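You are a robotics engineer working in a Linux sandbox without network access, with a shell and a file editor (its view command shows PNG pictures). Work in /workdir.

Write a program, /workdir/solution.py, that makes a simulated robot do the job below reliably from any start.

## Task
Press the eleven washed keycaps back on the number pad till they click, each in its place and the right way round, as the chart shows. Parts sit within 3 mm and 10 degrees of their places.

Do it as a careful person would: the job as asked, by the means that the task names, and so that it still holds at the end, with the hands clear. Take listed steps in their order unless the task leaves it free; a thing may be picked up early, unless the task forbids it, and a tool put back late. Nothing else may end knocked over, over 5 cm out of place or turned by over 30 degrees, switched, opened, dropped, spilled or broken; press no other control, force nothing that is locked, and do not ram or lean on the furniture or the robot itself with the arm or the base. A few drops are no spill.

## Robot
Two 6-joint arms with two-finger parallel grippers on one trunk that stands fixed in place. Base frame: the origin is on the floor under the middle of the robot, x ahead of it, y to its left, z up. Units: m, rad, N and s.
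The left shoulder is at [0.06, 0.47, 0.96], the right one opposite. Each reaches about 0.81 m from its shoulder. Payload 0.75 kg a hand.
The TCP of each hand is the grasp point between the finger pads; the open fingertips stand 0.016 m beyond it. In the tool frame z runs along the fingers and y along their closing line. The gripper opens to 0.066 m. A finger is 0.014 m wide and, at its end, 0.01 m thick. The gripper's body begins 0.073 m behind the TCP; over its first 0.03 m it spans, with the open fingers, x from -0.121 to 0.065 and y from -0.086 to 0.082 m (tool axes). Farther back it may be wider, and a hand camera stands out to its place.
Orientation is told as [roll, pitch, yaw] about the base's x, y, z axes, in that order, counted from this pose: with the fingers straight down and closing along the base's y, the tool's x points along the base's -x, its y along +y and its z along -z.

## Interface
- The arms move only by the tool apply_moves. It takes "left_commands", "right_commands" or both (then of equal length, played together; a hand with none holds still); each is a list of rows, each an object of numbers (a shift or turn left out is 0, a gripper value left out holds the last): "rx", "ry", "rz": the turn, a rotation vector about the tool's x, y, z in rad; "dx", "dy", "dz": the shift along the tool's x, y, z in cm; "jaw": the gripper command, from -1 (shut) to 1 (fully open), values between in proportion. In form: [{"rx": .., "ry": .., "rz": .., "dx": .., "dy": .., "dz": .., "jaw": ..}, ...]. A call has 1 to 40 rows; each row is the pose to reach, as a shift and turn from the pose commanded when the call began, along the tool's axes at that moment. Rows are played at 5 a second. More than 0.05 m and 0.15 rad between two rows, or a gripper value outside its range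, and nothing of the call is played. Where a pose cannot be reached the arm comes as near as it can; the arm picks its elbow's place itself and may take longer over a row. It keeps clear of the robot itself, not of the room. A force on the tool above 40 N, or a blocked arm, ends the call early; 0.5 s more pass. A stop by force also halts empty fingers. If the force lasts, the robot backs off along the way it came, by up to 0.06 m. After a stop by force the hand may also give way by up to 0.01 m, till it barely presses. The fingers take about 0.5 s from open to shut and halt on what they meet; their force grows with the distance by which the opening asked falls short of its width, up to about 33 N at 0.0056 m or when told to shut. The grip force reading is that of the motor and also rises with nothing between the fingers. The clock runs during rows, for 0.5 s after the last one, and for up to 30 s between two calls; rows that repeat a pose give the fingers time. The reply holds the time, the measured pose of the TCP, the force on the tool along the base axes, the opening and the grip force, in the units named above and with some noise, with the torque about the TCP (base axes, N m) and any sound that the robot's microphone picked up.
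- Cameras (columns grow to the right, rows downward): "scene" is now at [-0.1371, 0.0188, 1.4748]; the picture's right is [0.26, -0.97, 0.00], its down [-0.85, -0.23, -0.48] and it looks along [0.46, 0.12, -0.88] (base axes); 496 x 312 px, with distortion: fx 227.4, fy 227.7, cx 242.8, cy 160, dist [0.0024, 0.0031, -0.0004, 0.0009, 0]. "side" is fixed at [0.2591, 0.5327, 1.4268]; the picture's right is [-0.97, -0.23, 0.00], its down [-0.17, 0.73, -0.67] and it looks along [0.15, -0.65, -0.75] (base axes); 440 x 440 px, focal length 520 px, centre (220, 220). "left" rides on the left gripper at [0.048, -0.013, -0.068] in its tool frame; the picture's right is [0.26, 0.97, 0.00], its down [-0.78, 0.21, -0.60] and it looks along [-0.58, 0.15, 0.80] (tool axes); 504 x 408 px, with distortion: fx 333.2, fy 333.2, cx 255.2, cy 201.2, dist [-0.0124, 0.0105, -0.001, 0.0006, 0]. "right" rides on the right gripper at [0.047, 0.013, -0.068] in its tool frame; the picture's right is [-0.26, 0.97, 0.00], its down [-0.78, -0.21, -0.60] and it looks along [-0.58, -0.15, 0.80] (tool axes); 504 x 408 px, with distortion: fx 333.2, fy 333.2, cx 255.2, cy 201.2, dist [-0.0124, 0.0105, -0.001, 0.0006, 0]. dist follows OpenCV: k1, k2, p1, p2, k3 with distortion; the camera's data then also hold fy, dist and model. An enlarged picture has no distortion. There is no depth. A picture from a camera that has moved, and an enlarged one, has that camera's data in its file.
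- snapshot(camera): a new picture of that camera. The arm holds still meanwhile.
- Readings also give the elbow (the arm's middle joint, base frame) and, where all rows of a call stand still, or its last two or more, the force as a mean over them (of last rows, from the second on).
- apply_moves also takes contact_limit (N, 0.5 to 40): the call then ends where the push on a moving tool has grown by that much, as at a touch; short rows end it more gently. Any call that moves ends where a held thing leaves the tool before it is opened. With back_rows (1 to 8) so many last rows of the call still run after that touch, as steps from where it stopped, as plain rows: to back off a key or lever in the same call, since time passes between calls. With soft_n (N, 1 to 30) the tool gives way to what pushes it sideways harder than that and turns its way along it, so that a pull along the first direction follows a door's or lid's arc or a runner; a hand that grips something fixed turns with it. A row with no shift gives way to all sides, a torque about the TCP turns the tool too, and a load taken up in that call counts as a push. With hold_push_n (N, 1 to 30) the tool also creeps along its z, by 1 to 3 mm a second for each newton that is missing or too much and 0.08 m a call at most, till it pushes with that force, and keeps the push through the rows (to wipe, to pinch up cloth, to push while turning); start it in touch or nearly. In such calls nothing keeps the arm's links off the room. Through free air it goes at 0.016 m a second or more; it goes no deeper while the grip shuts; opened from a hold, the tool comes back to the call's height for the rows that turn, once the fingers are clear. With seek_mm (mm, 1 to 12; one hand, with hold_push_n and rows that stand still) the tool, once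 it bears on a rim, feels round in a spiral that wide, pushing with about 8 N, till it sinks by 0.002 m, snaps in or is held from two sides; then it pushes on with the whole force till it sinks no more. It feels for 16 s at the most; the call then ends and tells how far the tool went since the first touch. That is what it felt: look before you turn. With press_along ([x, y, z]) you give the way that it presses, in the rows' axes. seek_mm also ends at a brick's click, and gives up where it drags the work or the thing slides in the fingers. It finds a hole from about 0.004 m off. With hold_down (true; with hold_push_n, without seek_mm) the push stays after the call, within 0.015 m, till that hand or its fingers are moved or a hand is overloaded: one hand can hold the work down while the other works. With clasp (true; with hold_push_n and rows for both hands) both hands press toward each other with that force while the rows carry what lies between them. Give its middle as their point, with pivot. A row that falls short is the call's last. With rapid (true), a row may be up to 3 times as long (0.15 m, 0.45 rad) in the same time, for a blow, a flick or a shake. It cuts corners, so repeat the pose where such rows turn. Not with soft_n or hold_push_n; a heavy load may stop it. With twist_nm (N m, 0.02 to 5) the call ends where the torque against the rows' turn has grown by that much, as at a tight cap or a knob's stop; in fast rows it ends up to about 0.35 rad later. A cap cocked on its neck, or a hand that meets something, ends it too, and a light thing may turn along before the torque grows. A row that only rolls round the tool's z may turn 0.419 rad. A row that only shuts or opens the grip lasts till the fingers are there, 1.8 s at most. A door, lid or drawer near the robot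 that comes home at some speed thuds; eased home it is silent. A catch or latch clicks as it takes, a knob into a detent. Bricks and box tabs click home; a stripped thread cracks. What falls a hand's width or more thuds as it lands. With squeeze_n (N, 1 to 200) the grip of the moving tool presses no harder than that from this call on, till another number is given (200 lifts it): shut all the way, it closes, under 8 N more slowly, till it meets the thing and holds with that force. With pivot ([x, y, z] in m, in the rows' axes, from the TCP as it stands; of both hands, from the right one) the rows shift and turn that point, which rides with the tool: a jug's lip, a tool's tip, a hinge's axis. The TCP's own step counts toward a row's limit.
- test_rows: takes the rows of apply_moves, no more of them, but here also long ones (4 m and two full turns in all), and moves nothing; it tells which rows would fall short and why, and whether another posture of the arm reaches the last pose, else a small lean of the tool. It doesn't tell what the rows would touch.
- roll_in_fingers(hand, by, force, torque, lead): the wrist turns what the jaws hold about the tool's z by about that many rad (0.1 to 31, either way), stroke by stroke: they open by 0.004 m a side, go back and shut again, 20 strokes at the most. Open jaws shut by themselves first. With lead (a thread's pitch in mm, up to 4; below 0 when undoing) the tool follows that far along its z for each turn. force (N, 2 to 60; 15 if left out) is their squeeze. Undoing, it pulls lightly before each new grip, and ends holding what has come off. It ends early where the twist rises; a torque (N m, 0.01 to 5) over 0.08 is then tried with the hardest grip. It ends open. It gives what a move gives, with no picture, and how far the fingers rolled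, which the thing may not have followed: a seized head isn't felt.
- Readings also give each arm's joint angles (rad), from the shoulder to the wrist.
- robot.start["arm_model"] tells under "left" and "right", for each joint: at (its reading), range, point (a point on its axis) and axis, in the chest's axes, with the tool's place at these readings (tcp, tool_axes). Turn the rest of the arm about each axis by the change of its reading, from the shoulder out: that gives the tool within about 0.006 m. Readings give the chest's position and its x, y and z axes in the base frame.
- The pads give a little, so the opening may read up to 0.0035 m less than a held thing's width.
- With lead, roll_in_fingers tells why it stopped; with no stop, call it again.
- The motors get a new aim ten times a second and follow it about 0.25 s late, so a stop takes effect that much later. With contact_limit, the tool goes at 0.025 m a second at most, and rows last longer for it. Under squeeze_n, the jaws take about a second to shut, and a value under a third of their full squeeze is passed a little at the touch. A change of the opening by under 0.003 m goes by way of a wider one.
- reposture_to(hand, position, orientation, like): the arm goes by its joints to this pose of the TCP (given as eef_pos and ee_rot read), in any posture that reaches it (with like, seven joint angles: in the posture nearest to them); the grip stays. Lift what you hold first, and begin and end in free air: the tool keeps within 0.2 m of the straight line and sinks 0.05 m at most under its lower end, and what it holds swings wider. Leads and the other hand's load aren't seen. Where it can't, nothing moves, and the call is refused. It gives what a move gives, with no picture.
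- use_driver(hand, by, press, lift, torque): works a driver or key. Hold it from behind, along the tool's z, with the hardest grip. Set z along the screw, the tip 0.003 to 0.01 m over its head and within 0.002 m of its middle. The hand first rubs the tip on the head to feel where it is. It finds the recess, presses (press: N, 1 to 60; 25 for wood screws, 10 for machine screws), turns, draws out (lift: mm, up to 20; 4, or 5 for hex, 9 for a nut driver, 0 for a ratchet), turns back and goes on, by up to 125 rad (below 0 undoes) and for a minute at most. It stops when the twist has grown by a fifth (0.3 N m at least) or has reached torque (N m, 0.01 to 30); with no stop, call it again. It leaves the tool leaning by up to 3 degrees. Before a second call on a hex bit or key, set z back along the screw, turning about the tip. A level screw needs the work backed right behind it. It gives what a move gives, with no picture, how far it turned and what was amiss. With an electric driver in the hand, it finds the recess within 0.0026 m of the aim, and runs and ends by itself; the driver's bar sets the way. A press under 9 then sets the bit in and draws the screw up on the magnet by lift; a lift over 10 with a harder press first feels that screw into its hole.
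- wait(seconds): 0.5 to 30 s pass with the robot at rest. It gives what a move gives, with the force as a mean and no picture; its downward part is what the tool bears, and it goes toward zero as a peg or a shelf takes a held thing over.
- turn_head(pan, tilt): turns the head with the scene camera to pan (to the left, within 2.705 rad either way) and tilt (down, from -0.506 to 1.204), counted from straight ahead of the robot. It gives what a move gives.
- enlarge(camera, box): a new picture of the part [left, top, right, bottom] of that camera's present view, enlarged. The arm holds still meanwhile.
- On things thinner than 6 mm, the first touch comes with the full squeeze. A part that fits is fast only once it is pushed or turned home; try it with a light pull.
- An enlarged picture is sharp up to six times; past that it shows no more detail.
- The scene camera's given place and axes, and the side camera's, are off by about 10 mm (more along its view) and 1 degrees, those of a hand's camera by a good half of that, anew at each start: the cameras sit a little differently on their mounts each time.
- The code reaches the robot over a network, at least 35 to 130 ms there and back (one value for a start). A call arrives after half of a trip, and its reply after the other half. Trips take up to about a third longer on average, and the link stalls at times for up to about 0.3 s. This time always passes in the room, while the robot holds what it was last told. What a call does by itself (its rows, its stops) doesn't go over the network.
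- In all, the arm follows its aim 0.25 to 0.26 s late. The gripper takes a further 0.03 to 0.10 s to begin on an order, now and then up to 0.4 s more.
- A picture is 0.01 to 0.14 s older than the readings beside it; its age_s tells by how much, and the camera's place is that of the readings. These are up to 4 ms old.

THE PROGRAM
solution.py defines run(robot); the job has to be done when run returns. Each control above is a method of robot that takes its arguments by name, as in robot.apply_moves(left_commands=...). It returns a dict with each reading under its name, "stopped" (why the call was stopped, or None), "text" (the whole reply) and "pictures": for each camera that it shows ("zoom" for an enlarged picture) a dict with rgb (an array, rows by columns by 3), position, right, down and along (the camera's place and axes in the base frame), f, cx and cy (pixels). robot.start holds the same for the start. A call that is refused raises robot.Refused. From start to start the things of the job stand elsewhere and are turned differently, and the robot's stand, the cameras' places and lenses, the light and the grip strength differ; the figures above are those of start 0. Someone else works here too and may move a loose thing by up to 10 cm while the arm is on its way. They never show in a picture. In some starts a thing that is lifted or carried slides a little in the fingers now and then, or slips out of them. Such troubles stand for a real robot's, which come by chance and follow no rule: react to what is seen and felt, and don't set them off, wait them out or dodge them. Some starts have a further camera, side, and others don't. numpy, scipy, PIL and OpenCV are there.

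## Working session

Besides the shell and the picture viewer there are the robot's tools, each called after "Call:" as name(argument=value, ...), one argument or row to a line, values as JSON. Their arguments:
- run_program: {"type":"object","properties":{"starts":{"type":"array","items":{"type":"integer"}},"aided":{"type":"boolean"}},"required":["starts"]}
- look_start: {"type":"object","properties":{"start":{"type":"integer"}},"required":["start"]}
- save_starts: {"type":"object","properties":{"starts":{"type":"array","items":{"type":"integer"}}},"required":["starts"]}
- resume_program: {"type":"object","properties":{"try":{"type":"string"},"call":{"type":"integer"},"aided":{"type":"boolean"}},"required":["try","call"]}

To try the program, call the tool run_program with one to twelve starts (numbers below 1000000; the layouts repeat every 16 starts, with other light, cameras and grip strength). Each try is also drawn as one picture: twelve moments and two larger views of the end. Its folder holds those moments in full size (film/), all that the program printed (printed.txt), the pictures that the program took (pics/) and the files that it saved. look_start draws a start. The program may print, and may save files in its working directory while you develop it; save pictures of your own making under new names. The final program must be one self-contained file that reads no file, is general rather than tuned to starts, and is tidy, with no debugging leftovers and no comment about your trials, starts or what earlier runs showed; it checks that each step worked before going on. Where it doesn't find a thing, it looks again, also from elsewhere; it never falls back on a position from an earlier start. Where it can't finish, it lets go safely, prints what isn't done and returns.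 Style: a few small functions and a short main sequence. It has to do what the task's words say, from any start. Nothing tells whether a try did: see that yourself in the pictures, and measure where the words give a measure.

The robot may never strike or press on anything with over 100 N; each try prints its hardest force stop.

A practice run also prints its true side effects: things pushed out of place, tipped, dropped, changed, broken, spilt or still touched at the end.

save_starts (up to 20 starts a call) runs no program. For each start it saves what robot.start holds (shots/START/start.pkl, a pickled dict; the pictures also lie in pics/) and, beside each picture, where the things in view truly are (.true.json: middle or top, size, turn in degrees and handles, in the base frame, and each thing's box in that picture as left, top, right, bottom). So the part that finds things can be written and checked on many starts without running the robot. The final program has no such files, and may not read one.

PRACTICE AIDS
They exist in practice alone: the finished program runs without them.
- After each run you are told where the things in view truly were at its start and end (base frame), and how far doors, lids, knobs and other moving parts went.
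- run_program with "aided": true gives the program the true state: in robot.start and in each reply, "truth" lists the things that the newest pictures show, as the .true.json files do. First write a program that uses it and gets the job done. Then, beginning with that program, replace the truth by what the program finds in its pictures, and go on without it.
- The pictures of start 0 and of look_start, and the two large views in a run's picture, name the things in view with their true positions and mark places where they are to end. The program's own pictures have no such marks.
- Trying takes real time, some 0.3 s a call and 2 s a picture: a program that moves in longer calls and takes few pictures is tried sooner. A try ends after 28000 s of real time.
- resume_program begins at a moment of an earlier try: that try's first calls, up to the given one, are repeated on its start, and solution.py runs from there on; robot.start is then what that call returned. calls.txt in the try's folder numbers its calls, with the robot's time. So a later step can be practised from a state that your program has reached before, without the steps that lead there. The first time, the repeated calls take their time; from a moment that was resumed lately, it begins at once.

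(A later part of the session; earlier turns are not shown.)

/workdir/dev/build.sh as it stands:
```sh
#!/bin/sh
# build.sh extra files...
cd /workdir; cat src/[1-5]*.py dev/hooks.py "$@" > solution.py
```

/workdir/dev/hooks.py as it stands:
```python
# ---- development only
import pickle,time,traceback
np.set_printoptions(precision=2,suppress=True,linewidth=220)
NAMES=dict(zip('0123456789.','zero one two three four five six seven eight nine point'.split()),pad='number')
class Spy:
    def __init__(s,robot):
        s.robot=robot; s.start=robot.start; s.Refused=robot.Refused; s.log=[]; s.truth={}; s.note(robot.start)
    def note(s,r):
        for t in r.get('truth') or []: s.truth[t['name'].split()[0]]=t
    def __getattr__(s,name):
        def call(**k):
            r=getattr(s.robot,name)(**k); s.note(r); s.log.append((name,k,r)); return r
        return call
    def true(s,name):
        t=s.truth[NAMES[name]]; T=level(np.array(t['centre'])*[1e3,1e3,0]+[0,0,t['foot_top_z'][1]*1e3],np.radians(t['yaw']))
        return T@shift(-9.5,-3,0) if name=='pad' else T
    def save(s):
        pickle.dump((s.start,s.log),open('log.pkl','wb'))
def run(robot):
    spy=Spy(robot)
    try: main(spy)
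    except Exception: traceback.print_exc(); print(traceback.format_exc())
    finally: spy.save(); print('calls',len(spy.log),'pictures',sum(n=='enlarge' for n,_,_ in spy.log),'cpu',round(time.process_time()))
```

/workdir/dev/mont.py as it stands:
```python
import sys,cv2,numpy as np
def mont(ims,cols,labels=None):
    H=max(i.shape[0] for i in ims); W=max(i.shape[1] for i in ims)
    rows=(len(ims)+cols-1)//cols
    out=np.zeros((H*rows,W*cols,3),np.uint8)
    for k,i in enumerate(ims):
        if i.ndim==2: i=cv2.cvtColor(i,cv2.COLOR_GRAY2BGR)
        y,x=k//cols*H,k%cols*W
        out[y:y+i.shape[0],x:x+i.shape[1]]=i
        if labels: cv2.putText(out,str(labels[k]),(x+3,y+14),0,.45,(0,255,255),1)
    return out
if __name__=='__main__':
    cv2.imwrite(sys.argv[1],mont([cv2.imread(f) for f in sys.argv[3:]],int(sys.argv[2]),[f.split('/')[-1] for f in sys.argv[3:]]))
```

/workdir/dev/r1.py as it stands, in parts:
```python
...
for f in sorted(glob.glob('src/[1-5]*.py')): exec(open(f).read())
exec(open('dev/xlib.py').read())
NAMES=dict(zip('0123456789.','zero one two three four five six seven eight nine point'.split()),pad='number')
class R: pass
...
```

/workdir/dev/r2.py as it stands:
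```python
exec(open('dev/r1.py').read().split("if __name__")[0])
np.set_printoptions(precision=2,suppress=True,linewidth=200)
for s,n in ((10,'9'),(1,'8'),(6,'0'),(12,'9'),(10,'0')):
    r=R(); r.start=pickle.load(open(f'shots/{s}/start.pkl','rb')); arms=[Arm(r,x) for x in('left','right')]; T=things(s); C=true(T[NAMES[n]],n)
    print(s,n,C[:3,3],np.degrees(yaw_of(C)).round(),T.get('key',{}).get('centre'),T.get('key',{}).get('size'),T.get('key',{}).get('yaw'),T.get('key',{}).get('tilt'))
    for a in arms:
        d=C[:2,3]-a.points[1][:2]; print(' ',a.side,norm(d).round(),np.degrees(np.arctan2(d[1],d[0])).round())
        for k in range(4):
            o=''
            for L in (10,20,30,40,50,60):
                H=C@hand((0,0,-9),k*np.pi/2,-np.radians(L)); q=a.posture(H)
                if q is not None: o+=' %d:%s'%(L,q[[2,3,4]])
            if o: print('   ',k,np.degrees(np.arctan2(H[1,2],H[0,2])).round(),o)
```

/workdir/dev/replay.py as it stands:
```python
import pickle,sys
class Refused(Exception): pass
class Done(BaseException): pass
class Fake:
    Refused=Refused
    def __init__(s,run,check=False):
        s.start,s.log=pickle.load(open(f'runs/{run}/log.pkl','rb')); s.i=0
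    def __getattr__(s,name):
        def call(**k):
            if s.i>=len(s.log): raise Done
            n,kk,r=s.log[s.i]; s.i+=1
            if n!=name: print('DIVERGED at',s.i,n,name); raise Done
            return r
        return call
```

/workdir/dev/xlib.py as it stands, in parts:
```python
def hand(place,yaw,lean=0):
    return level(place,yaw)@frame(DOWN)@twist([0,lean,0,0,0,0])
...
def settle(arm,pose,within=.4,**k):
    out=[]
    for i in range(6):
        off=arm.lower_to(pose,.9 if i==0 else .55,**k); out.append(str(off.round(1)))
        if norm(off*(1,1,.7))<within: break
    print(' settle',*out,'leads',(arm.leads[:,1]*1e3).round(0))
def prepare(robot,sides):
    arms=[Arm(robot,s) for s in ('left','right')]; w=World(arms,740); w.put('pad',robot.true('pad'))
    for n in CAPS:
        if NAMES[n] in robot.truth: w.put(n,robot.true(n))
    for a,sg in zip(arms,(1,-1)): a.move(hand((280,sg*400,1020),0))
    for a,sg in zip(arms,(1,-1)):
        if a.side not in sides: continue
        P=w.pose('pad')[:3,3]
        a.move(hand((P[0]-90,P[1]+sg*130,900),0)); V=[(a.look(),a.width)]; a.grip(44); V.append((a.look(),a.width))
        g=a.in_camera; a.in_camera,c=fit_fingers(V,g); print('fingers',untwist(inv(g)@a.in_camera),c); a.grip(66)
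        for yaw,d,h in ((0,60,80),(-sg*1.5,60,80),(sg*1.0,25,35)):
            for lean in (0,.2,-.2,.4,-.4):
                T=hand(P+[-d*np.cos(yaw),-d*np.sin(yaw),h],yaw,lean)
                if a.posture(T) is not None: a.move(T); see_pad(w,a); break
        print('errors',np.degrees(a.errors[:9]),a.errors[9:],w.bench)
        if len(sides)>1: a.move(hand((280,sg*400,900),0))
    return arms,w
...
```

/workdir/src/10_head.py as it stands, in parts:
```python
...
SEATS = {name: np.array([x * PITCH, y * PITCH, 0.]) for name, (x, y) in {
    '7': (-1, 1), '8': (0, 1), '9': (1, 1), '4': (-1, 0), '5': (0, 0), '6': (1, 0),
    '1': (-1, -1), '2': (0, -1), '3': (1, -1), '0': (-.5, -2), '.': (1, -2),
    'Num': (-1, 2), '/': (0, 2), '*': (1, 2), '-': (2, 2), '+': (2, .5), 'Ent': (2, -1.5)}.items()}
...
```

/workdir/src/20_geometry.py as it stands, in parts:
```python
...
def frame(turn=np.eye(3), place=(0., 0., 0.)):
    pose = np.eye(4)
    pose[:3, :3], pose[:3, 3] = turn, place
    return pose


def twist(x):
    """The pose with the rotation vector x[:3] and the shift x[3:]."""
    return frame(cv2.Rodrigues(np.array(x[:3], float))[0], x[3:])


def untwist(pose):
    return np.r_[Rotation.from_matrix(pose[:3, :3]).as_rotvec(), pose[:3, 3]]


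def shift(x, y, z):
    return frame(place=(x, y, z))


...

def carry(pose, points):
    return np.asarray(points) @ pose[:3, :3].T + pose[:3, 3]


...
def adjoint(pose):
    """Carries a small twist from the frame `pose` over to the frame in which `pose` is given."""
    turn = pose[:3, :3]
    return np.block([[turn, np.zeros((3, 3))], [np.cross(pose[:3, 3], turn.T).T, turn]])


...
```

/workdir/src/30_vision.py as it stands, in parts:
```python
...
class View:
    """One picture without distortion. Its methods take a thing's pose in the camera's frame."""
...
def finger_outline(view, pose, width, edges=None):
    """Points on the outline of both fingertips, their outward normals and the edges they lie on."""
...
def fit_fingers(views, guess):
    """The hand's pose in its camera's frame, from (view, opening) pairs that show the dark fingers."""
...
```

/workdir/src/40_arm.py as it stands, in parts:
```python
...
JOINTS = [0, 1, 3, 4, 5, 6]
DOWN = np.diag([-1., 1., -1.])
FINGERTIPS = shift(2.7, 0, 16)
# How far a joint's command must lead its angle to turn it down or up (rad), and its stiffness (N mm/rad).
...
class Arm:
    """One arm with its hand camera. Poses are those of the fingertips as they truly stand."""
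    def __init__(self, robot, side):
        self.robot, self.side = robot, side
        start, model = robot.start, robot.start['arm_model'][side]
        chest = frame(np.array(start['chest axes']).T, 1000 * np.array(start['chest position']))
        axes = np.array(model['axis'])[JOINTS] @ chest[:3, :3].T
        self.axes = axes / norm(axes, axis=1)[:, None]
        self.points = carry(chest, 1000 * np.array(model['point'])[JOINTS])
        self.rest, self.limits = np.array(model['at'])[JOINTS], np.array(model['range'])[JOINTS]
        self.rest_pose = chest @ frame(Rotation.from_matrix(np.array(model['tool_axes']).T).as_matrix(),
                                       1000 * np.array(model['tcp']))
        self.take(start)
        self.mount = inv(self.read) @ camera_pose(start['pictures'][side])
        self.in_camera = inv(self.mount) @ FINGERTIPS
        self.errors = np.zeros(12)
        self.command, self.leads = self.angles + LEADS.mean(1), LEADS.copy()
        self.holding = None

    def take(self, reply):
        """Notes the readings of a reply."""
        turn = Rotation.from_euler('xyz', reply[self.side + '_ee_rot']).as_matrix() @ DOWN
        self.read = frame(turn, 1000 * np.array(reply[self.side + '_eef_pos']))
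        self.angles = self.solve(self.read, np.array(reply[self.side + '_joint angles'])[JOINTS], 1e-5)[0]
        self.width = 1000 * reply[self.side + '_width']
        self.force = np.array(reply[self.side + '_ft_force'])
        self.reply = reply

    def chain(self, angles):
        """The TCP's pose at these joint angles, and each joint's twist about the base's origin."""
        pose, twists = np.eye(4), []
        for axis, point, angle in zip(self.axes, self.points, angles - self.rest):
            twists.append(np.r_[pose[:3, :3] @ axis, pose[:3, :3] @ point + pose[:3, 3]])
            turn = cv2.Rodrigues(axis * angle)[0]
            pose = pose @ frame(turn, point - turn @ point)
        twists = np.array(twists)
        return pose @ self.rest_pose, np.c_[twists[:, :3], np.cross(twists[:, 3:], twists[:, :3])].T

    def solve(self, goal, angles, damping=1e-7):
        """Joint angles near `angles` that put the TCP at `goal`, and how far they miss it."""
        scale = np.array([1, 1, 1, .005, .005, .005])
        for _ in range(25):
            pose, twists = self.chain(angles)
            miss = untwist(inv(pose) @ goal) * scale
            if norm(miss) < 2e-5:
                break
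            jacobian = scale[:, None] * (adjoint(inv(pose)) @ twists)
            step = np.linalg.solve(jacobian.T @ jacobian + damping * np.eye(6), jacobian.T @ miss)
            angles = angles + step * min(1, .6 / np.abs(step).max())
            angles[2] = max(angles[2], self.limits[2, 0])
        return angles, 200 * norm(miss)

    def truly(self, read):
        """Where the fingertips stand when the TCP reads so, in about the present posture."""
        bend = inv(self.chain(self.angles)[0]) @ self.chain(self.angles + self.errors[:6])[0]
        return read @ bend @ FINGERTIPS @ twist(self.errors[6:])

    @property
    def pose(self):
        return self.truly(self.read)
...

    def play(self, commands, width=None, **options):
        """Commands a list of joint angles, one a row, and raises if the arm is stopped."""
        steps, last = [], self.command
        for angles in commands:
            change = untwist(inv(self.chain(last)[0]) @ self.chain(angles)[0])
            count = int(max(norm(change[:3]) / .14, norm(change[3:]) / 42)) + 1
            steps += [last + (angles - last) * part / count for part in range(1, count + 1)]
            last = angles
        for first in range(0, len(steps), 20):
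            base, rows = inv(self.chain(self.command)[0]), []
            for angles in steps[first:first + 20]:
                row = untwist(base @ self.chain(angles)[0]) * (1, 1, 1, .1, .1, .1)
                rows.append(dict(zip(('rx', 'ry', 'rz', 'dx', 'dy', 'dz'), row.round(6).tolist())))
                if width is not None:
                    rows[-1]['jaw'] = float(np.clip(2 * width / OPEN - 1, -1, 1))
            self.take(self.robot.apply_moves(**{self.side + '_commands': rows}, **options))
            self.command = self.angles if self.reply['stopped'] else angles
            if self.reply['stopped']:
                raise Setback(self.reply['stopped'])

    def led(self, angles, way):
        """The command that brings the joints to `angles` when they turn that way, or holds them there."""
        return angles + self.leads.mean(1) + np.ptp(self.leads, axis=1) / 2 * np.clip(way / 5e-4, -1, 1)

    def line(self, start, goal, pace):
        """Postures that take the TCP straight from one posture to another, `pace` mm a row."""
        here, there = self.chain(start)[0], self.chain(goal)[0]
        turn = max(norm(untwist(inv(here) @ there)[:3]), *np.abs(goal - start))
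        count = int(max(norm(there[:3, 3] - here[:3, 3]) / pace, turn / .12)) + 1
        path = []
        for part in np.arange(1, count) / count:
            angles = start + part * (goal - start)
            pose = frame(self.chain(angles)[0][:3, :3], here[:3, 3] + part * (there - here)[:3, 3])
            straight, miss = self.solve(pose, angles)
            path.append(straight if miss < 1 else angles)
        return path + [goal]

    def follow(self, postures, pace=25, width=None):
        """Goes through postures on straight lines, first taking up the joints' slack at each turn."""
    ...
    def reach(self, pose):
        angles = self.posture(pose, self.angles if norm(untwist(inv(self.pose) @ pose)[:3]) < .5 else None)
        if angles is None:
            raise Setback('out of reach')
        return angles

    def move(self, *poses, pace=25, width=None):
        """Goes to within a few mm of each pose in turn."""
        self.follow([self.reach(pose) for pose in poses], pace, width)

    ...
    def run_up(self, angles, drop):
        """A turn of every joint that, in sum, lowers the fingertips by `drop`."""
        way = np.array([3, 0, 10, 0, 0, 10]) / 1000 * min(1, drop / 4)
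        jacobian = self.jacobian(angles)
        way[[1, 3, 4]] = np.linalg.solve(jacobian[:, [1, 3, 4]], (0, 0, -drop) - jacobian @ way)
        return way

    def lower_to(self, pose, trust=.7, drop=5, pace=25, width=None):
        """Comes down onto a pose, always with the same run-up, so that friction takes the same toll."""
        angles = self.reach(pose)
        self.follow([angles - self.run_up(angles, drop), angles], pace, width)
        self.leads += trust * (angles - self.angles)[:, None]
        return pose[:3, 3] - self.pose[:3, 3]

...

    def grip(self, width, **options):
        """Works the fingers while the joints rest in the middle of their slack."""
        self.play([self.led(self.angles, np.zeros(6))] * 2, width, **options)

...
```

View /workdir/runs/017_start7/film.png

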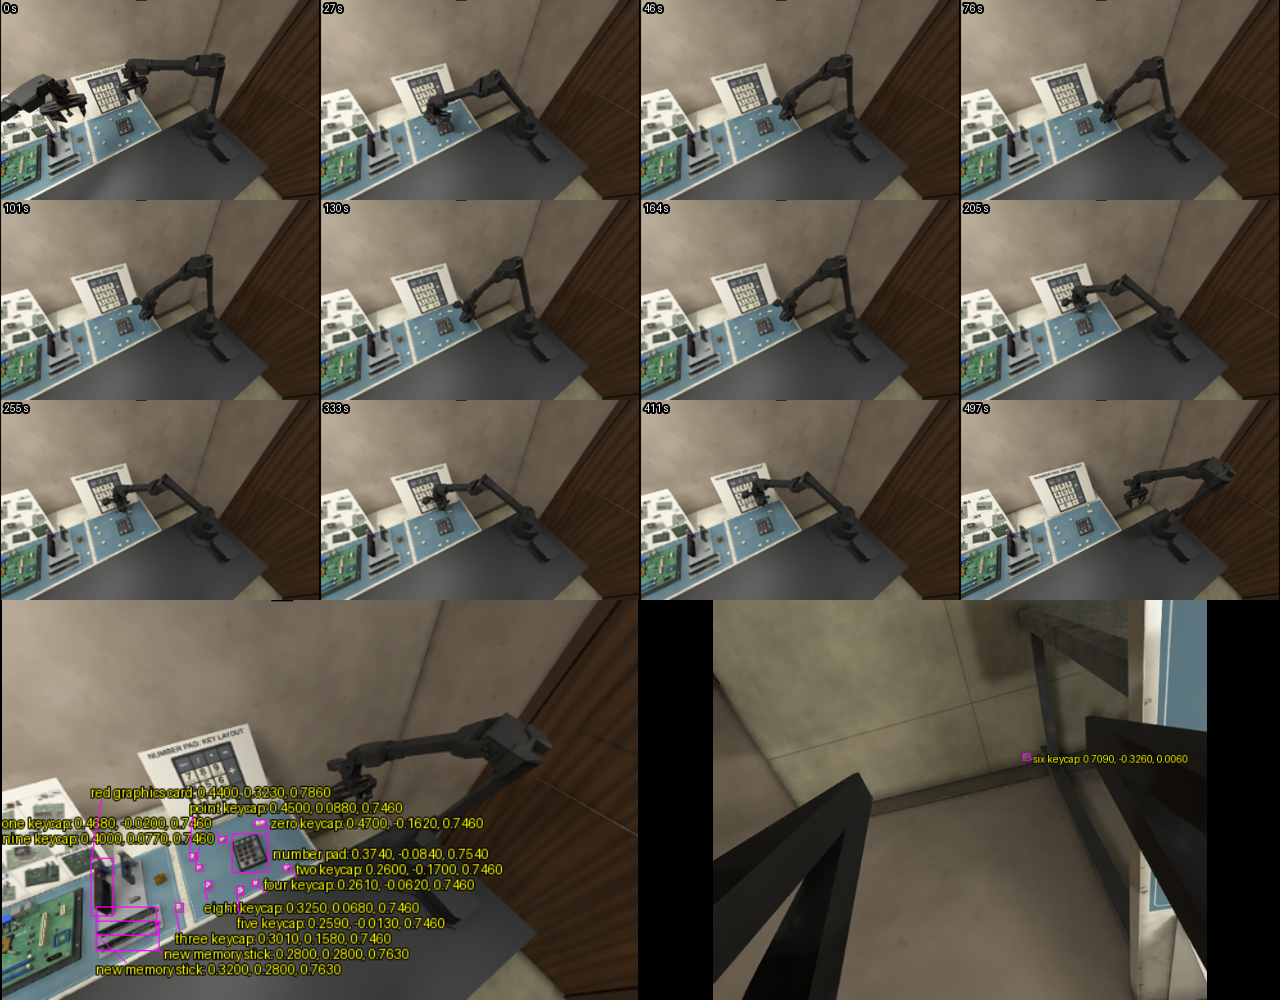

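```bash
cd /workdir; cp -r src out/src_v1; python3 - <<'EOF'
s=open('src/40_arm.py').read()
a=s.index("    def take(self, reply):"); b=s.index("    def play(self")
s=s[:a]+'''    def take(self, reply):
        """Notes the readings of a reply."""
        turn = Rotation.from_euler('xyz', reply[self.side + '_ee_rot']).as_matrix() @ DOWN
        self.read = frame(turn, 1000 * np.array(reply[self.side + '_eef_pos']))
        self.angles = self.solve(self.read)
        self.width = 1000 * reply[self.side + '_width']
        self.force = np.array(reply[self.side + '_ft_force'])
        self.reply = reply

    def chain(self, angles):
        """The TCP's pose at these joint angles, and each joint's twist about the base's origin."""
        pose, twists = np.eye(4), []
        for axis, point, angle in zip(self.axes, self.points, angles - self.rest):
            twists.append(np.r_[pose[:3, :3] @ axis, pose[:3, :3] @ point + pose[:3, 3]])
            turn = rotation(axis * angle)
            pose = pose @ frame(turn, point - turn @ point)
        twists = np.array(twists)
        return pose @ self.rest_pose, np.c_[twists[:, :3], np.cross(twists[:, 3:], twists[:, :3])].T

    def solve(self, goal):
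        """The joint angles, elbow up, that put the TCP at `goal`; the arm is straight if that is too far."""
        axes, motion = self.axes, goal @ inv(self.rest_pose)
        shoulder, elbow, wrist = self.points[[1, 2, 4]]
        upper, fore, out = elbow - shoulder, wrist - elbow, carry(motion, wrist) - shoulder
        bend = np.arccos(min(1, (out @ out - upper @ upper - fore @ fore) / (2 * norm(upper) * norm(fore))))
        bend -= angle_about(axes[2], upper, fore)
        swing = angle_about(axes[0], upper + fore, out)
        dip = angle_about(axes[1], upper + rotation(axes[2] * bend) @ fore, out @ rotation(axes[0] * swing))
        left = (rotation(axes[0] * swing) @ rotation(axes[1] * (dip + bend))).T @ motion[:3, :3]
        roll = angle_about(axes[3], axes[5], left @ axes[5])
        left = rotation(-axes[3] * roll) @ left
        pitch = angle_about(axes[4], axes[5], left @ axes[5])
        spin = angle_about(axes[5], axes[4], rotation(-axes[4] * pitch) @ left @ axes[4])
        return wrapped(self.rest + (swing, dip, bend, roll, pitch, spin))

    def truly(self, read):
        """Where the fingertips stand when the TCP reads so, in about the present posture."""
        bend = inv(self.chain(self.angles)[0]) @ self.chain(self.angles + self.errors[:6])[0]
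        return read @ bend @ FINGERTIPS @ twist(self.errors[6:])

    @property
    def pose(self):
        return self.truly(self.read)

    def posture(self, pose):
        """The joint readings that put the fingertips at `pose`, or None if it is out of reach."""
        angles = self.solve(pose @ inv(FINGERTIPS @ twist(self.errors[6:]))) - self.errors[:6]
        inside = (angles > self.limits[:, 0] + .04).all() and (angles < self.limits[:, 1] - .04).all()
        return angles if inside and min(angles[2], angles[4]) > NEARLY_STRAIGHT else None

'''+s[b:]
s=s.replace('''            straight, miss = self.solve(pose, angles)
            path.append(straight if miss < 1 else angles)
''','''            straight = self.solve(pose)
            path.append(straight if straight[2] > NEARLY_STRAIGHT and abs(straight[5] - angles[5]) < 1 else angles)
''')
s=s.replace("angles = self.posture(pose, self.angles if norm(untwist(inv(self.pose) @ pose)[:3]) < .5 else None)","angles = self.posture(pose)")
s=s.replace("FINGERTIPS = shift","NEARLY_STRAIGHT = .3\nFINGERTIPS = shift")
a=s.index("    def lower_to("); b=s.index("    def grip(")
s=s[:a]+'''    def lower_to(self, pose, drop=5, pace=25, width=None):
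        """Comes down onto a pose, always with the same run-up, so that friction takes the same toll."""
        angles = self.reach(pose)
        self.unsure += min(1, 3 * np.abs(angles - self.angles).max()) + .05
        self.follow([angles - self.run_up(angles, drop), angles], pace, width)
        self.unsure /= 1 + self.unsure
        self.leads += self.unsure * (angles - self.angles).clip(-.008, .008)[:, None]
        return pose[:3, 3] - self.pose[:3, 3]

    def settle(self, pose, within, tries=8, **options):
        """Lowers the fingertips onto a pose until the readings show them there."""
        for attempt in range(tries):
            if norm(self.lower_to(pose, **options) * (1, 1, .6)) < within * (1 + .1 * attempt):
                return True
        return False

'''+s[b:]
s=s.replace("        self.holding = None\n","        self.unsure, self.holding = 1., None\n")
open('src/40_arm.py','w').write(s)
g=open('src/20_geometry.py').read()
g=g.replace('''def twist(x):
    """The pose with the rotation vector x[:3] and the shift x[3:]."""
    return frame(cv2.Rodrigues(np.array(x[:3], float))[0], x[3:])
''','''def rotation(vector):
    return cv2.Rodrigues(np.array(vector, float))[0]


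def twist(x):
    """The pose with the rotation vector x[:3] and the shift x[3:]."""
    return frame(rotation(x[:3]), x[3:])
''').replace('''def carry(''','''def wrapped(angle):
    return (angle + np.pi) % (2 * np.pi) - np.pi


def angle_about(axis, start, end):
    """The turn about an axis that takes one direction to another."""
    return np.arctan2(np.linalg.det([axis, start, end]), start @ end - (start @ axis) * (end @ axis))


def carry(''')
open('src/20_geometry.py','w').write(g)
EOF
cat > dev/t_ik.py <<'EOF'
exec(open('dev/r1.py').read().split("if __name__")[0])
import time
r=R(); r.start=pickle.load(open(f'shots/3/start.pkl','rb')); rng=np.random.default_rng(0)
for side in ('left','right'):
    a=Arm(r,side); print(a.angles,np.array(r.start[side+'_joint angles'])[JOINTS]); E=[]
    for i in range(300):
        q=rng.uniform([-1.5,-.5,.4,-1.3,.3,-3],[1.5,1,2.3,1.3,2,3]); T=a.chain(q)[0]; E.append(a.solve(T)-q)
    print(np.percentile(np.abs(E),[50,95],axis=0))
t=time.time(); [a.posture(T) for i in range(1000)]; print(time.time()-t)
EOF
python3 dev/t_ik.py; python3 dev/r2.py | head -12
```

```text
[7.31613761e-01 2.28736474e-01 1.42790220e+00 7.61780530e-04
 1.50678456e+00 7.28566273e-01] [0.731 0.229 1.428 0.002 1.506 0.728]
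[[1.02124798e-04 4.74337498e-05 9.67438085e-05 7.03785191e-05
  4.45996839e-05 1.11028273e-04]
 [3.16541913e-04 1.80779686e-04 3.72045915e-04 4.77094520e-04
  1.90623303e-04 4.40541411e-04]]
[9.12087874e-01 3.26809525e-01 1.36610221e+00 6.91141731e-04
 1.47189104e+00 9.08164762e-01] [0.913 0.326 1.367 0.    1.471 0.908]
[[3.10729016e-05 3.65637244e-05 6.86772755e-05 2.37102946e-05
  4.47363152e-05 3.70373822e-05]
 [1.48715337e-04 1.72239455e-04 3.26317421e-04 2.21013112e-04
  2.01375058e-04 1.74776540e-04]]
0.7918884754180908
10 9 [644.  74. 751.] 94.0 None None None None
  left 706.0 -34.0
  right 798.0 43.0
1 8 [597.  37. 751.] -78.0 None None None None
  left 690.0 -39.0
  right 738.0 43.0
6 0 [550. -17. 751.] 90.0 None None None None
  left 691.0 -45.0
  right 667.0 43.0
    3 -0.0  40:[ 0.82 -0.74  0.85] 50:[ 0.95 -1.07  0.79] 60:[ 1.01 -1.38  0.82]
12 9 [596. 126. 751.] -4.0 None None None None
  left 637.0 -33.0
```

```bash
cd /workdir; cat > dev/t_ik2.py <<'EOF'
exec(open('dev/r1.py').read().split("if __name__")[0])
np.set_printoptions(precision=2,suppress=True,linewidth=200)
r=R(); r.start=pickle.load(open(f'shots/10/start.pkl','rb')); a=Arm(r,'left'); p=a.points
print(norm(p[2]-p[1]),norm(p[4]-p[2]),norm(a.rest_pose[:3,3]-p[4]))
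for yaw in (4,-16,-34):
  for L in (30,40,50,60,70):
    H=hand((644,74,742),np.radians(yaw),-np.radians(L)); print(yaw,L,a.solve(H@inv(FINGERTIPS)),norm(carry(H@inv(FINGERTIPS)@inv(a.rest_pose),p[4])-p[1]).round())
EOF
python3 dev/t_ik2.py
```

```text
305.8629431624563 299.9484289007029 199.7468898381147
4 30 [ 0.7   1.42  0.2  -0.39  1.16  0.86] 627.0
4 40 [ 0.74  1.46  0.2  -0.57  1.04  0.99] 606.0
4 50 [ 0.77  1.29  0.64 -0.93  0.79  1.38] 591.0
4 60 [ 0.8   1.28  0.77 -1.29  0.76  1.73] 581.0
4 70 [ 0.82  1.32  0.8  -1.6   0.82  2.01] 578.0
-16 30 [ 0.65  1.42  0.2  -0.21  1.04  0.43] 607.0
-16 40 [ 0.67  1.17  0.79 -0.47  0.58  0.7 ] 580.0
-16 50 [ 0.69  1.12  1.   -1.02  0.37  1.26] 558.0
-16 60 [ 0.7   1.12  1.11 -1.82  0.38  2.06] 543.0
-16 70 [ 0.72  1.16  1.16 -2.27  0.55  2.5 ] 537.0
-34 30 [ 0.6   1.3   0.45 -0.    0.87  0.  ] 601.0
-34 40 [ 0.6   1.13  0.87 -0.    0.44  0.01] 571.0
-34 50 [ 0.6   1.08  1.08 -0.02  0.11  0.02] 548.0
-34 60 [ 0.6   1.08  1.2  -3.13  0.19  3.13] 531.0
-34 70 [ 0.6   1.13  1.25 -3.13  0.46  3.14] 523.0
```

```bash
cd /workdir; grep -n "reposture" dev/*.py | cut -c1-260; cat dev/t_vis.py | cut -c1-220; python3 - <<'EOF'
import pickle
s,l=pickle.load(open('runs/017_start7/log.pkl','rb'))
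seen=set()
for n,k,r in l:
    if r.get('stopped'): print(r['stopped']); print([x for x in r['text'].split('\n') if 'heard' in x])
print(l[5][2]['text'])
print(s['text'][-900:])
EOF
```

```text
dev/e3.py:6:            r=robot.reposture_to(hand=side,position=pos,orientation=o); A.take(r); print(r['text'][:50],r['stopped'])
dev/e3.py:20:        A.take(robot.reposture_to(hand=side,position=[.3,sg*.35,1.05],orientation=[0,0,0]))
dev/e4.py:6:    r=robot.reposture_to(hand=side,position=pos,orientation=o); A.take(r)
dev/e5.py:6:    r=robot.reposture_to(hand=side,position=pos,orientation=o); A.take(r)
dev/x2.py:3:    a.take(robot.reposture_to(hand='right',position=[.36,-.1,.86],orientation=[0,0,0]))
dev/x4.py:3:    a.take(robot.reposture_to(hand='right',position=[.32,-.06,.83],orientation=[0,0,0])); a.command=a.solve(frame(DOWN,(320,-60,830)),a.angles)[0]
import pickle,sys,time,glob
for f in sorted(glob.glob('src/[123]*.py')): exec(open(f).read())
np.set_printoptions(precision=2,suppress=True,linewidth=200)
N=dict(zip('zero one two three four five six seven eight nine point'.split(),'0123456789.'))
def truth(r,n): return [t for t in r['truth'] if t['name'].startswith(n)][0]
R0=np.diag([-1.,1,-1])
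st=pickle.load(open('shots/9/start.pkl','rb'))
D={'left':[],'right':[]}
for k,t,cam,r in pickle.load(open('runs/009_start9/log.pkl','rb')):
    if k=='state': w=r[cam+'_width']*1e3
    if t=='finger' and w>30: D[cam].append((View(r['pictures']['zoom']),w))
for s in D:
    tool=frame(Rotation.from_euler('xyz',st[s+'_ee_rot']).as_matrix()@R0,1e3*np.array(st[s+'_eef_pos'])); g=inv(camera_pose(st['pictures'][s]))@tool@shift(2.7,0,16)
    for V in (D[s],D[s][:1],D[s][1:]):
        t=time.time(); p,c=fit_fingers(V,g); x=untwist(inv(g)@p); print(s,np.degrees(x[:3]),x[3:],round(c,2),round(time.time()-t,1))
for run in ['007_start0','008_start9']:
    for kind,tag,cam,r in pickle.load(open(f'runs/{run}/log.pkl','rb')):
        if kind!='zoom' or tag.startswith('pad'): continue
        v=View(r['pictures']['zoom']); th=truth(r,tag); g=inv(v.read)@level(np.array(th['centre'])*[1e3,1e3,0]+[0,0,751.5],0)
        t=time.time(); F=search_caps(v,g,25,CAPS,np.radians(np.arange(0,360,10)),.45)
        if not F: print(tag,'none'); continue
        p,C,l=fit_cap(v,F[0][1],g,spread([3,3,1e3],[30,30,10]),F[0][2]); W=v.read@p
        print(tag,[(round(float(f[0]),2),f[1]) for f in F],round(l,3),'yaw',round(np.degrees(yaw_of(W))-th['yaw'],1),'up',np.degrees(W[:2,2]),W[:3,3]-np.array(th['centre'])*1e3-[0,0,5.5],'sd',np.sqrt(np.diag(C))*[57,57,5
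for i,(kind,tag,cam,r) in enumerate(pickle.load(open('runs/008_start4/log.pkl','rb'))):
    if kind!='zoom' or not tag.startswith('pad') or i%3: continue
    v=View(r['pictures']['zoom']); th=truth(r,'number'); g=inv(v.read)@level(np.array(th['centre'])*[1e3,1e3,0]+[0,0,769],0)
    t=time.time(); sc,p0=search_pad(v,g,50,[],np.radians(np.arange(0,360,3))); p,C,l=fit_pad(v,[],g,spread([3,3,1e3],[30,30,10]),p0); W=v.read@p
    print(cam,round(float(sc),1),len(l),round(min(l.values(),default=0),2),'yaw',round(np.degrees(yaw_of(W))-th['yaw'],1),'up',np.degrees(W[:2,2]),W[:3,3],'sd',np.sqrt(np.diag(C))*[57,57,57,1,1,1],round(time.time()-t,2))
stopped in row 9 (right hand): the held thing left the tool; the commanded pose is now the measured one
['heard: thud, thud, thud, thud']
stopped in row 5 (right hand): the held thing left the tool; the commanded pose is now the measured one
[]
stopped in row 9 (right hand): the held thing left the tool; the commanded pose is now the measured one
[]
stopped in row 5 (right hand): the force on the tool passed its limit at 40 N (the readings are from after the stop); the commanded pose is now the measured one
[]
stopped in row 4 (right hand): the force on the tool passed its limit at 40 N (the readings are from after the stop); the commanded pose is now the measured one
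[]
stopped in row 4 (right hand): the force on the tool passed its limit at 45 N (the readings are from after the stop); the commanded pose is now the measured one
[]
stopped in row 4 (right hand): the force on the tool passed its limit at 40 N (the readings are from after the stop); the commanded pose is now the measured one
[]
1.00 times; it has an f, cx and cy of its own
t: 0.0
left_eef_pos: [0.3344, 0.1147, 1.0351]
left_ee_rot: [0.018, 0.014, -0.003]
left_ft_force: [0.7, 1.3, -0.2]
left_torque: [0.05, 0.02, -0.01]
left_width: 0.0658
left_finger_force: 0.1
left_joint angles: [0.913, 0.33, 0.0, 1.206, 0.002, 1.627, 0.908]
left_elbow: [0.1522, 0.3496, 1.2264]
right_eef_pos: [0.3666, -0.1992, 0.9845]
right_ee_rot: [-0.014, 0.016, 0.003]
right_ft_force: [0.1, 0.1, 0.3]
right_torque: [0.02, 0.02, -0.04]
right_width: 0.0659
right_finger_force: 0.0
right_joint angles: [0.724, 0.202, 0.0, 1.56, 0.0, 1.398, 0.719]
right_elbow: [0.1496, -0.3916, 1.2407]
chest position: [-0.0, 0.0001, 0.96]
chest axes: [[1.0, 0.0, 0.0], [0.0, 1.0, 0.0], [0.0, 0.0, 1.0]]
head pan, tilt: [-0.506, 0.84]
```

```bash
cd /workdir; python3 - <<'EOF'
s=open('src/40_arm.py').read()
s=s.replace('''    def led(self''','''    def reset(self, angles):
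        """Commands a posture outright, where rows would count from a command that is not known."""
        self.command = self.led(angles, np.zeros(6))
        pose = self.chain(self.command)[0]
        self.take(self.robot.reposture_to(
            hand=self.side, position=(pose[:3, 3] / 1000).tolist(), like=np.insert(angles, 2, 0).tolist(),
            orientation=Rotation.from_matrix(pose[:3, :3] @ DOWN).as_euler('xyz').tolist()))

    def led(self''')
open('src/40_arm.py','w').write(s)
x=open('dev/xlib.py').read()
x=x.replace("off=arm.lower_to(pose,.9 if i==0 else .55,**k)","off=arm.lower_to(pose,**k)").replace("    for a,sg in zip(arms,(1,-1)): a.move(hand((280,sg*400,1020),0))","    for a,sg in zip(arms,(1,-1)): a.reset(a.reach(hand((280,sg*400,1020),0)))")
open('dev/xlib.py','w').write(x)
EOF
cat > dev/x8.py <<'EOF'
import io,contextlib
def quiet(f,*a):
    with contextlib.redirect_stdout(io.StringIO()): return f(*a)
def main(robot):
    arms,w=prepare(robot,['right']); a=arms[1]; a.grip(0,squeeze_n=4); a.play([a.command]*6); print(a.width)
    for yaw,lean,roll in ((90,0,0),(90,-15,0),(90,-30,0),(90,-40,0),(90,20,0),(180,0,0),(180,0,20),(180,0,-20),(0,0,0),(0,0,20),(0,0,-20)):
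        G=hand((0,0,0),np.radians(yaw),np.radians(lean))@twist([np.radians(roll),0,0,0,0,0])
        low=np.array([6*np.sign(-G[2,0]) if lean else 0,5*np.sign(-G[2,1]) if roll else 0,0]); G=shift(*SEATS['+'])@G@shift(*-low)
        if a.posture(w.pose('pad')@G) is None: continue
        a.move(shift(0,0,15)@w.pose('pad')@G); P=quiet(see_pad,w,a); a.settle(shift(0,0,4)@P@G,1.2)
        dn=np.linalg.solve(adjoint(inv(frame(place=a.pose[:3,3])))@a.chain(a.angles+a.errors[:6])[1],[0,0,0,0,0,-1.]); Z=[]
        for i in range(9):
            a.play([a.command+dn*1.3]*2); Z.append((inv(P)@a.pose)[2,3])
            if i>2 and Z[-3]-Z[-1]<.4: break
        P2=quiet(see_pad,w,a); H=inv(P2)@a.pose
        print(yaw,lean,roll,'z',np.array(Z).round(1),'seen %.2f'%H[2,3],'xy',(H[:2,3]-SEATS['+'][:2]).round(1),'tilt',np.degrees(H[2,:2]).round(1),a.force)
        a.move(shift(0,0,25)@a.pose)
    a.move(shift(0,0,60)@a.pose)
EOF
dev/build.sh dev/xlib.py dev/x8.py
```

```text
(no output)
```

Call:
run_program(
  starts=[2],
  aided=true,
)

```text
start 2: the program ran to its end; ended at 126 s after 101 calls; force stops 1, the hardest at 41 N; side effects: pad is still touched; picture: runs/018_start2/film.png
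truly, at the start (base frame, m): number pad middle [0.381, -0.097, 0.754], turned -81.0 degrees; nine keycap middle [0.428, 0.03, 0.746], turned 64.0 degrees; eight keycap middle [0.306, 0.074, 0.746], turned -175.0 degrees; seven keycap middle [0.372, -0.202, 0.746], turned 171.0 degrees; six keycap middle [0.512, -0.286, 0.746], turned -160.0 degrees; five keycap middle [0.262, -0.054, 0.746], turned 64.0 degrees; four keycap middle [0.311, -0.249, 0.746], turned -166.0 degrees; three keycap middle [0.261, 0.059, 0.746], turned -129.0 degrees; two keycap middle [0.401, -0.284, 0.746], turned -83.0 degrees; one keycap middle [0.322, 0.013, 0.746], turned -134.0 degrees; point keycap middle [0.425, 0.088, 0.746], turned -27.0 degrees; zero keycap middle [0.464, -0.269, 0.746], turned -51.0 degrees; new memory stick middle [0.28, 0.23, 0.763], turned -90.0 degrees; small gold heatsink middle [0.418, 0.14, 0.747], turned -82.0 degrees; new memory stick middle [0.32, 0.23, 0.763], turned -90.0 degrees; new clock cell middle [0.383, 0.214, 0.758], turned -90.0 degrees
truly, at the end (base frame, m): number pad middle [0.386, -0.094, 0.754], turned -81.0 degrees; nine keycap middle [0.428, 0.03, 0.746], turned 64.0 degrees; eight keycap middle [0.306, 0.074, 0.746], turned -175.0 degrees; seven keycap middle [0.372, -0.202, 0.746], turned 171.0 degrees; six keycap middle [0.512, -0.286, 0.746], turned -160.0 degrees; five keycap middle [0.262, -0.054, 0.746], turned 64.0 degrees; four keycap middle [0.311, -0.249, 0.746], turned -166.0 degrees; three keycap middle [0.261, 0.059, 0.746], turned -129.0 degrees; two keycap middle [0.401, -0.284, 0.746], turned -83.0 degrees; one keycap middle [0.322, 0.013, 0.746], turned -134.0 degrees; point keycap middle [0.425, 0.088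, 0.746], turned -27.0 degrees; zero keycap middle [0.464, -0.269, 0.746], turned -51.0 degrees; key layout chart middle [0.623, -0.029, 0.873], turned -88.0 degrees; small gold heatsink middle [0.418, 0.14, 0.747], turned -82.0 degrees; red graphics card middle [0.44, 0.273, 0.786], turned -90.0 degrees; new memory stick middle [0.28, 0.23, 0.763], turned -90.0 degrees
.81 xy [2.3 0.8] tilt [-36.7  -0.5] [-1.8 -2.3  3.1]
90 20 0 z [ 3.4  1.8  0.9 -1.1 -1.9 -2.2 -2.3] seen -1.98 xy [-0.9 -1.9] tilt [19.8 -0.5] [-1.9 -2.5  5.5]
180 0 0 z [18.6 18.5 18.5 18.5] seen 17.34 xy [-0.8 11.5] tilt [-1.1 -1.9] [ 2.5 -3.5 31.7]
Traceback (most recent call last):
  File "solution.py", line 724, in run
    try: main(spy)
         ~~~~^^^^^
  File "solution.py", line 791, in main
    a.move(shift(0,0,15)@w.pose('pad')@G); P=quiet(see_pad,w,a); a.settle(shift(0,0,4)@P@G,1.2)
                                                                 ~~~~~~~~^^^^^^^^^^^^^^^^^^^^^^
  File "solution.py", line 613, in settle
    if norm(self.lower_to(pose, **options) * (1, 1, .6)) < within * (1 + .1 * attempt):
            ~~~~~~~~~~~~~^^^^^^^^^^^^^^^^^
  File "solution.py", line 605, in lower_to
    self.follow([angles - self.run_up(angles, drop), angles], pace, width)
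    ~~~~~~~~~~~^^^^^^^^^^^^^^^^^^^^^^^^^^^^^^^^^^^^^^^^^^^^^^^^^^^^^^^^^^^
  File "solution.py", line 577, in follow
    self.play(commands + commands[-1:], width)
    ~~~~~~~~~^^^^^^^^^^^^^^^^^^^^^^^^^^^^^^^^^
  File "solution.py", line 543, in play
    raise Setback(self.reply['stopped'])
<run_path>.Setback: stopped in row 4 (right hand): the force on the tool passed its limit at 41 N (the readings are from after the stop); the commanded pose is now the measured one
Traceback (most recent call last):
  File "solution.py", line 724, in run
    try: main(spy)
         ~~~~^^^^^
  File "solution.py", line 791, in main
    a.move(shift(0,0,15)@w.pose('pad')@G); P=quiet(see_pad,w,a); a.settle(shift(0,0,4)@P@G,1.2)
                                                                 ~~~~~~~~^^^^^^^^^^^^^^^^^^^^^^
  File "solution.py", line 613, in settle
    if norm(self.lower_to(pose, **options) * (1, 1, .6)) < within * (1 + .1 * attempt):
            ~~~~~~~~~~~~~^^^^^^^^^^^^^^^^^
  File "solution.py", line 605, in lower_to
    self.follow([angles - self.run_up(angles, drop), angles], pace, width)
    ~~~~~~~~~~~^^^^^^^^^^^^^^^^^^^^^^^^^^^^^^^^^^^^^^^^^^^^^^^^^^^^^^^^^^^
  File "solution.py", line 577, in follow
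    self.play(commands + commands[-1:], width)
    ~~~~~~~~~^^^^^^^^^^^^^^^^^^^^^^^^^^^^^^^^^
  File "solution.py", line 543, in play
    raise Setback(self.reply['stopped'])
<run_path>.Setback: stopped in row 4 (right hand): the force on the tool passed its limit at 41 N (the readings are from after the stop); the commanded pose is now the measured one

calls 101 pictures 18 cpu 11
```

```bash
cd /workdir; head -13 runs/018_start2/printed.txt; python3 dev/mont.py out/m.png 2 $(ls runs/018_start2/film/* | tail -5 | head -4); ls runs/018_start2/film/
```

```text
fingers [ 0.01  0.   -0.    2.91 -1.88  8.39] 0.17910558
 pad 17 0.93 sc 10.4 surprise 0.6 [ 0.99  0.29 -2.46] [0.55 0.31 6.18] sd [0.1  0.15 0.29]
 pad 17 0.93 sc 10.9 surprise 2.6 [-1.63 -0.53 -0.01] [ 2.4  -1.58 -0.89] sd [0.11 0.07 0.23]
 pad 16 0.94 sc 11.6 surprise 2.0 [ 0.78 -0.02  0.04] [-3.33  2.43  0.81] sd [0.11 0.09 0.25]
errors [-0.11 -0.04  0.33  1.01 -0.2  -0.12  0.91  0.33 -0.01] [-1.25 -0.08  0.  ] 744.3391987223823
21.4
90 0 0 z [ 2.6  1.5  0.8 -1.7 -2.9 -4.6 -5.7 -5.7 -5.8] seen -8.04 xy [ -0.9 -16.9] tilt [-1.8 -0.6] [-0.9 -0.6  9.3]
90 -15 0 z [3.7 2.1 1.  0.3 0.4 0.3] seen -3.57 xy [ 2.7 14.4] tilt [-15.2  -1.3] [-1.8 -2.4  8.4]
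90 -30 0 z [ 5.6  4.1  1.5 -0.2 -2.1 -2.7 -5.1 -6.5 -7.3] seen -7.83 xy [0.5 2. ] tilt [-28.4  -0. ] [-0.9 -0.7  1.2]
90 -40 0 z [ 5.5  4.6  3.9  1.9 -0.2 -2.1 -3.2 -4.  -6.3] seen -6.81 xy [2.3 0.8] tilt [-36.7  -0.5] [-1.8 -2.3  3.1]
90 20 0 z [ 3.4  1.8  0.9 -1.1 -1.9 -2.2 -2.3] seen -1.98 xy [-0.9 -1.9] tilt [19.8 -0.5] [-1.9 -2.5  5.5]
180 0 0 z [18.6 18.5 18.5 18.5] seen 17.34 xy [-0.8 11.5] tilt [-1.1 -1.9] [ 2.5 -3.5 31.7]
Traceback (most recent call last):
00_0s.png
01_12s.png
02_27s.png
03_38s.png
04_49s.png
05_60s.png
06_66s.png
07_77s.png
08_90s.png
09_104s.png
10_117s.png
11_126s.png
```

View /workdir/runs/018_start2/film.png

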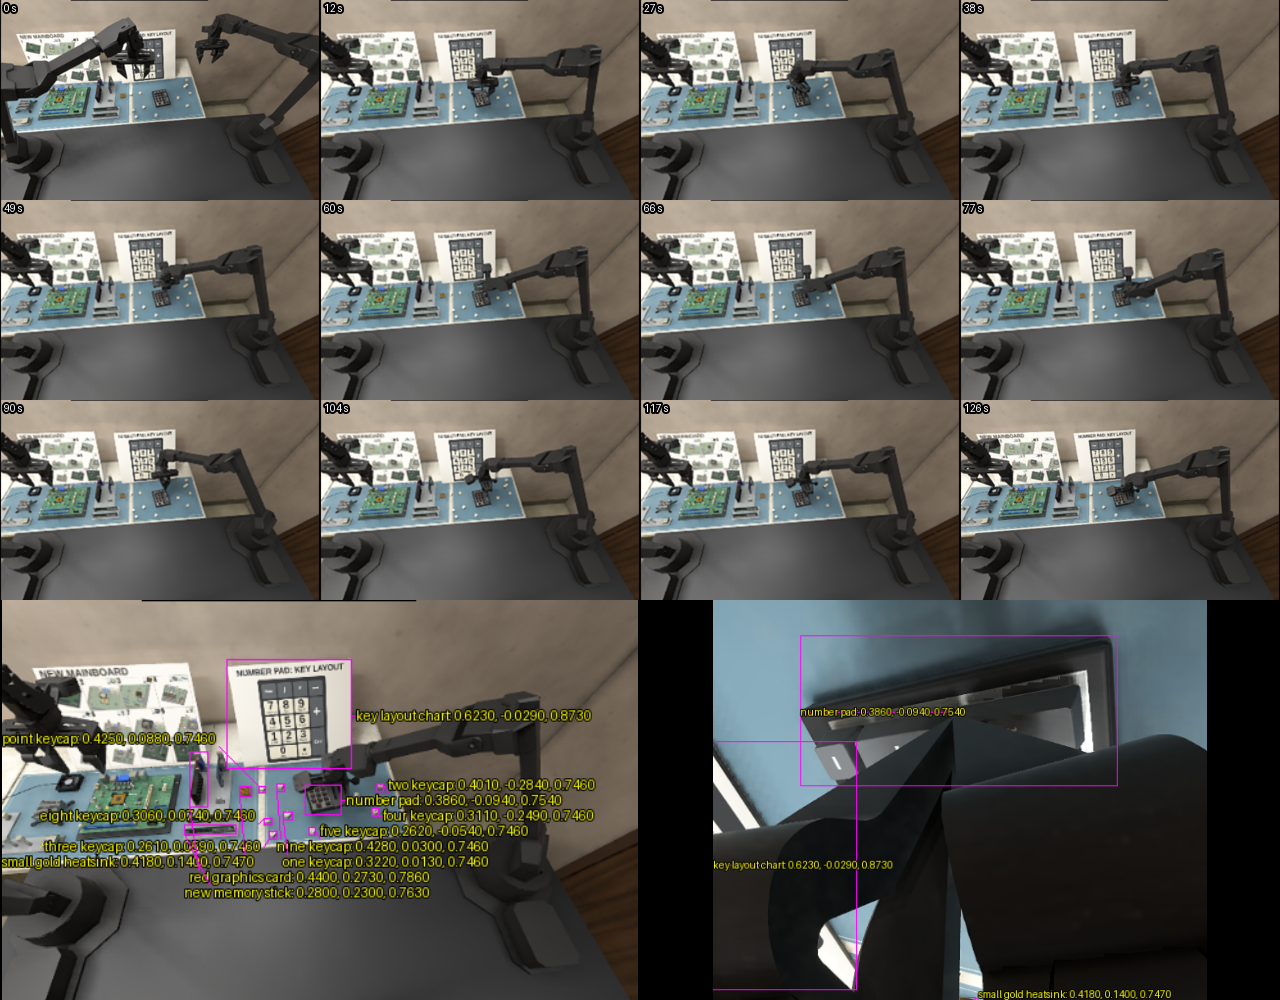

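```bash
cd /workdir; cat > dev/f1.py <<'EOF'
import sys,glob,pickle,time; sys.path.insert(0,'dev')
from replay import *; from mont import mont
for f in sorted(glob.glob('src/[1-5]*.py')): exec(open(f).read())
np.set_printoptions(precision=2,suppress=True,linewidth=200)
def views(run,side='right',n=2):
    F=Fake(run); a=Arm(F,side); V=[]; R=[]
    for name,k,r in F.log:
        if side+'_width' in r: w=r[side+'_width']*1e3
        if name=='enlarge' and k['camera']==side and len(V)<n: V.append((View(r['pictures']['zoom']),w)); R.append(r['pictures']['zoom']['rgb'])
    return a,V,R
if __name__=='__main__':
  ims=[]
  for run in sys.argv[1:]:
    a,V,R=views(run); p,c=fit_fingers(V,a.in_camera); x=untwist(inv(a.in_camera)@p); print(run,np.degrees(x[:3]),x[3:],c)
    for (v,w),rgb in zip(V,R):
        im=np.ascontiguousarray(np.uint8((rgb[...,::-1]/255.)**.6*255))
        for q in finger_outline(v,p,w)[0]: cv2.circle(im,(round(q[0]),round(q[1])),1,(0,0,255),-1)
        ims.append(im)
  cv2.imwrite('out/m.png',mont(ims,2))
EOF
python3 dev/f1.py 018_start2 017_start8
```

```text
018_start2 [ 0.73  0.11 -0.26] [ 2.91 -1.88  8.39] 0.17910558
017_start8 [ 0.4   0.22 -0.43] [-1.84 -3.15  2.55] 0.2236005
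```

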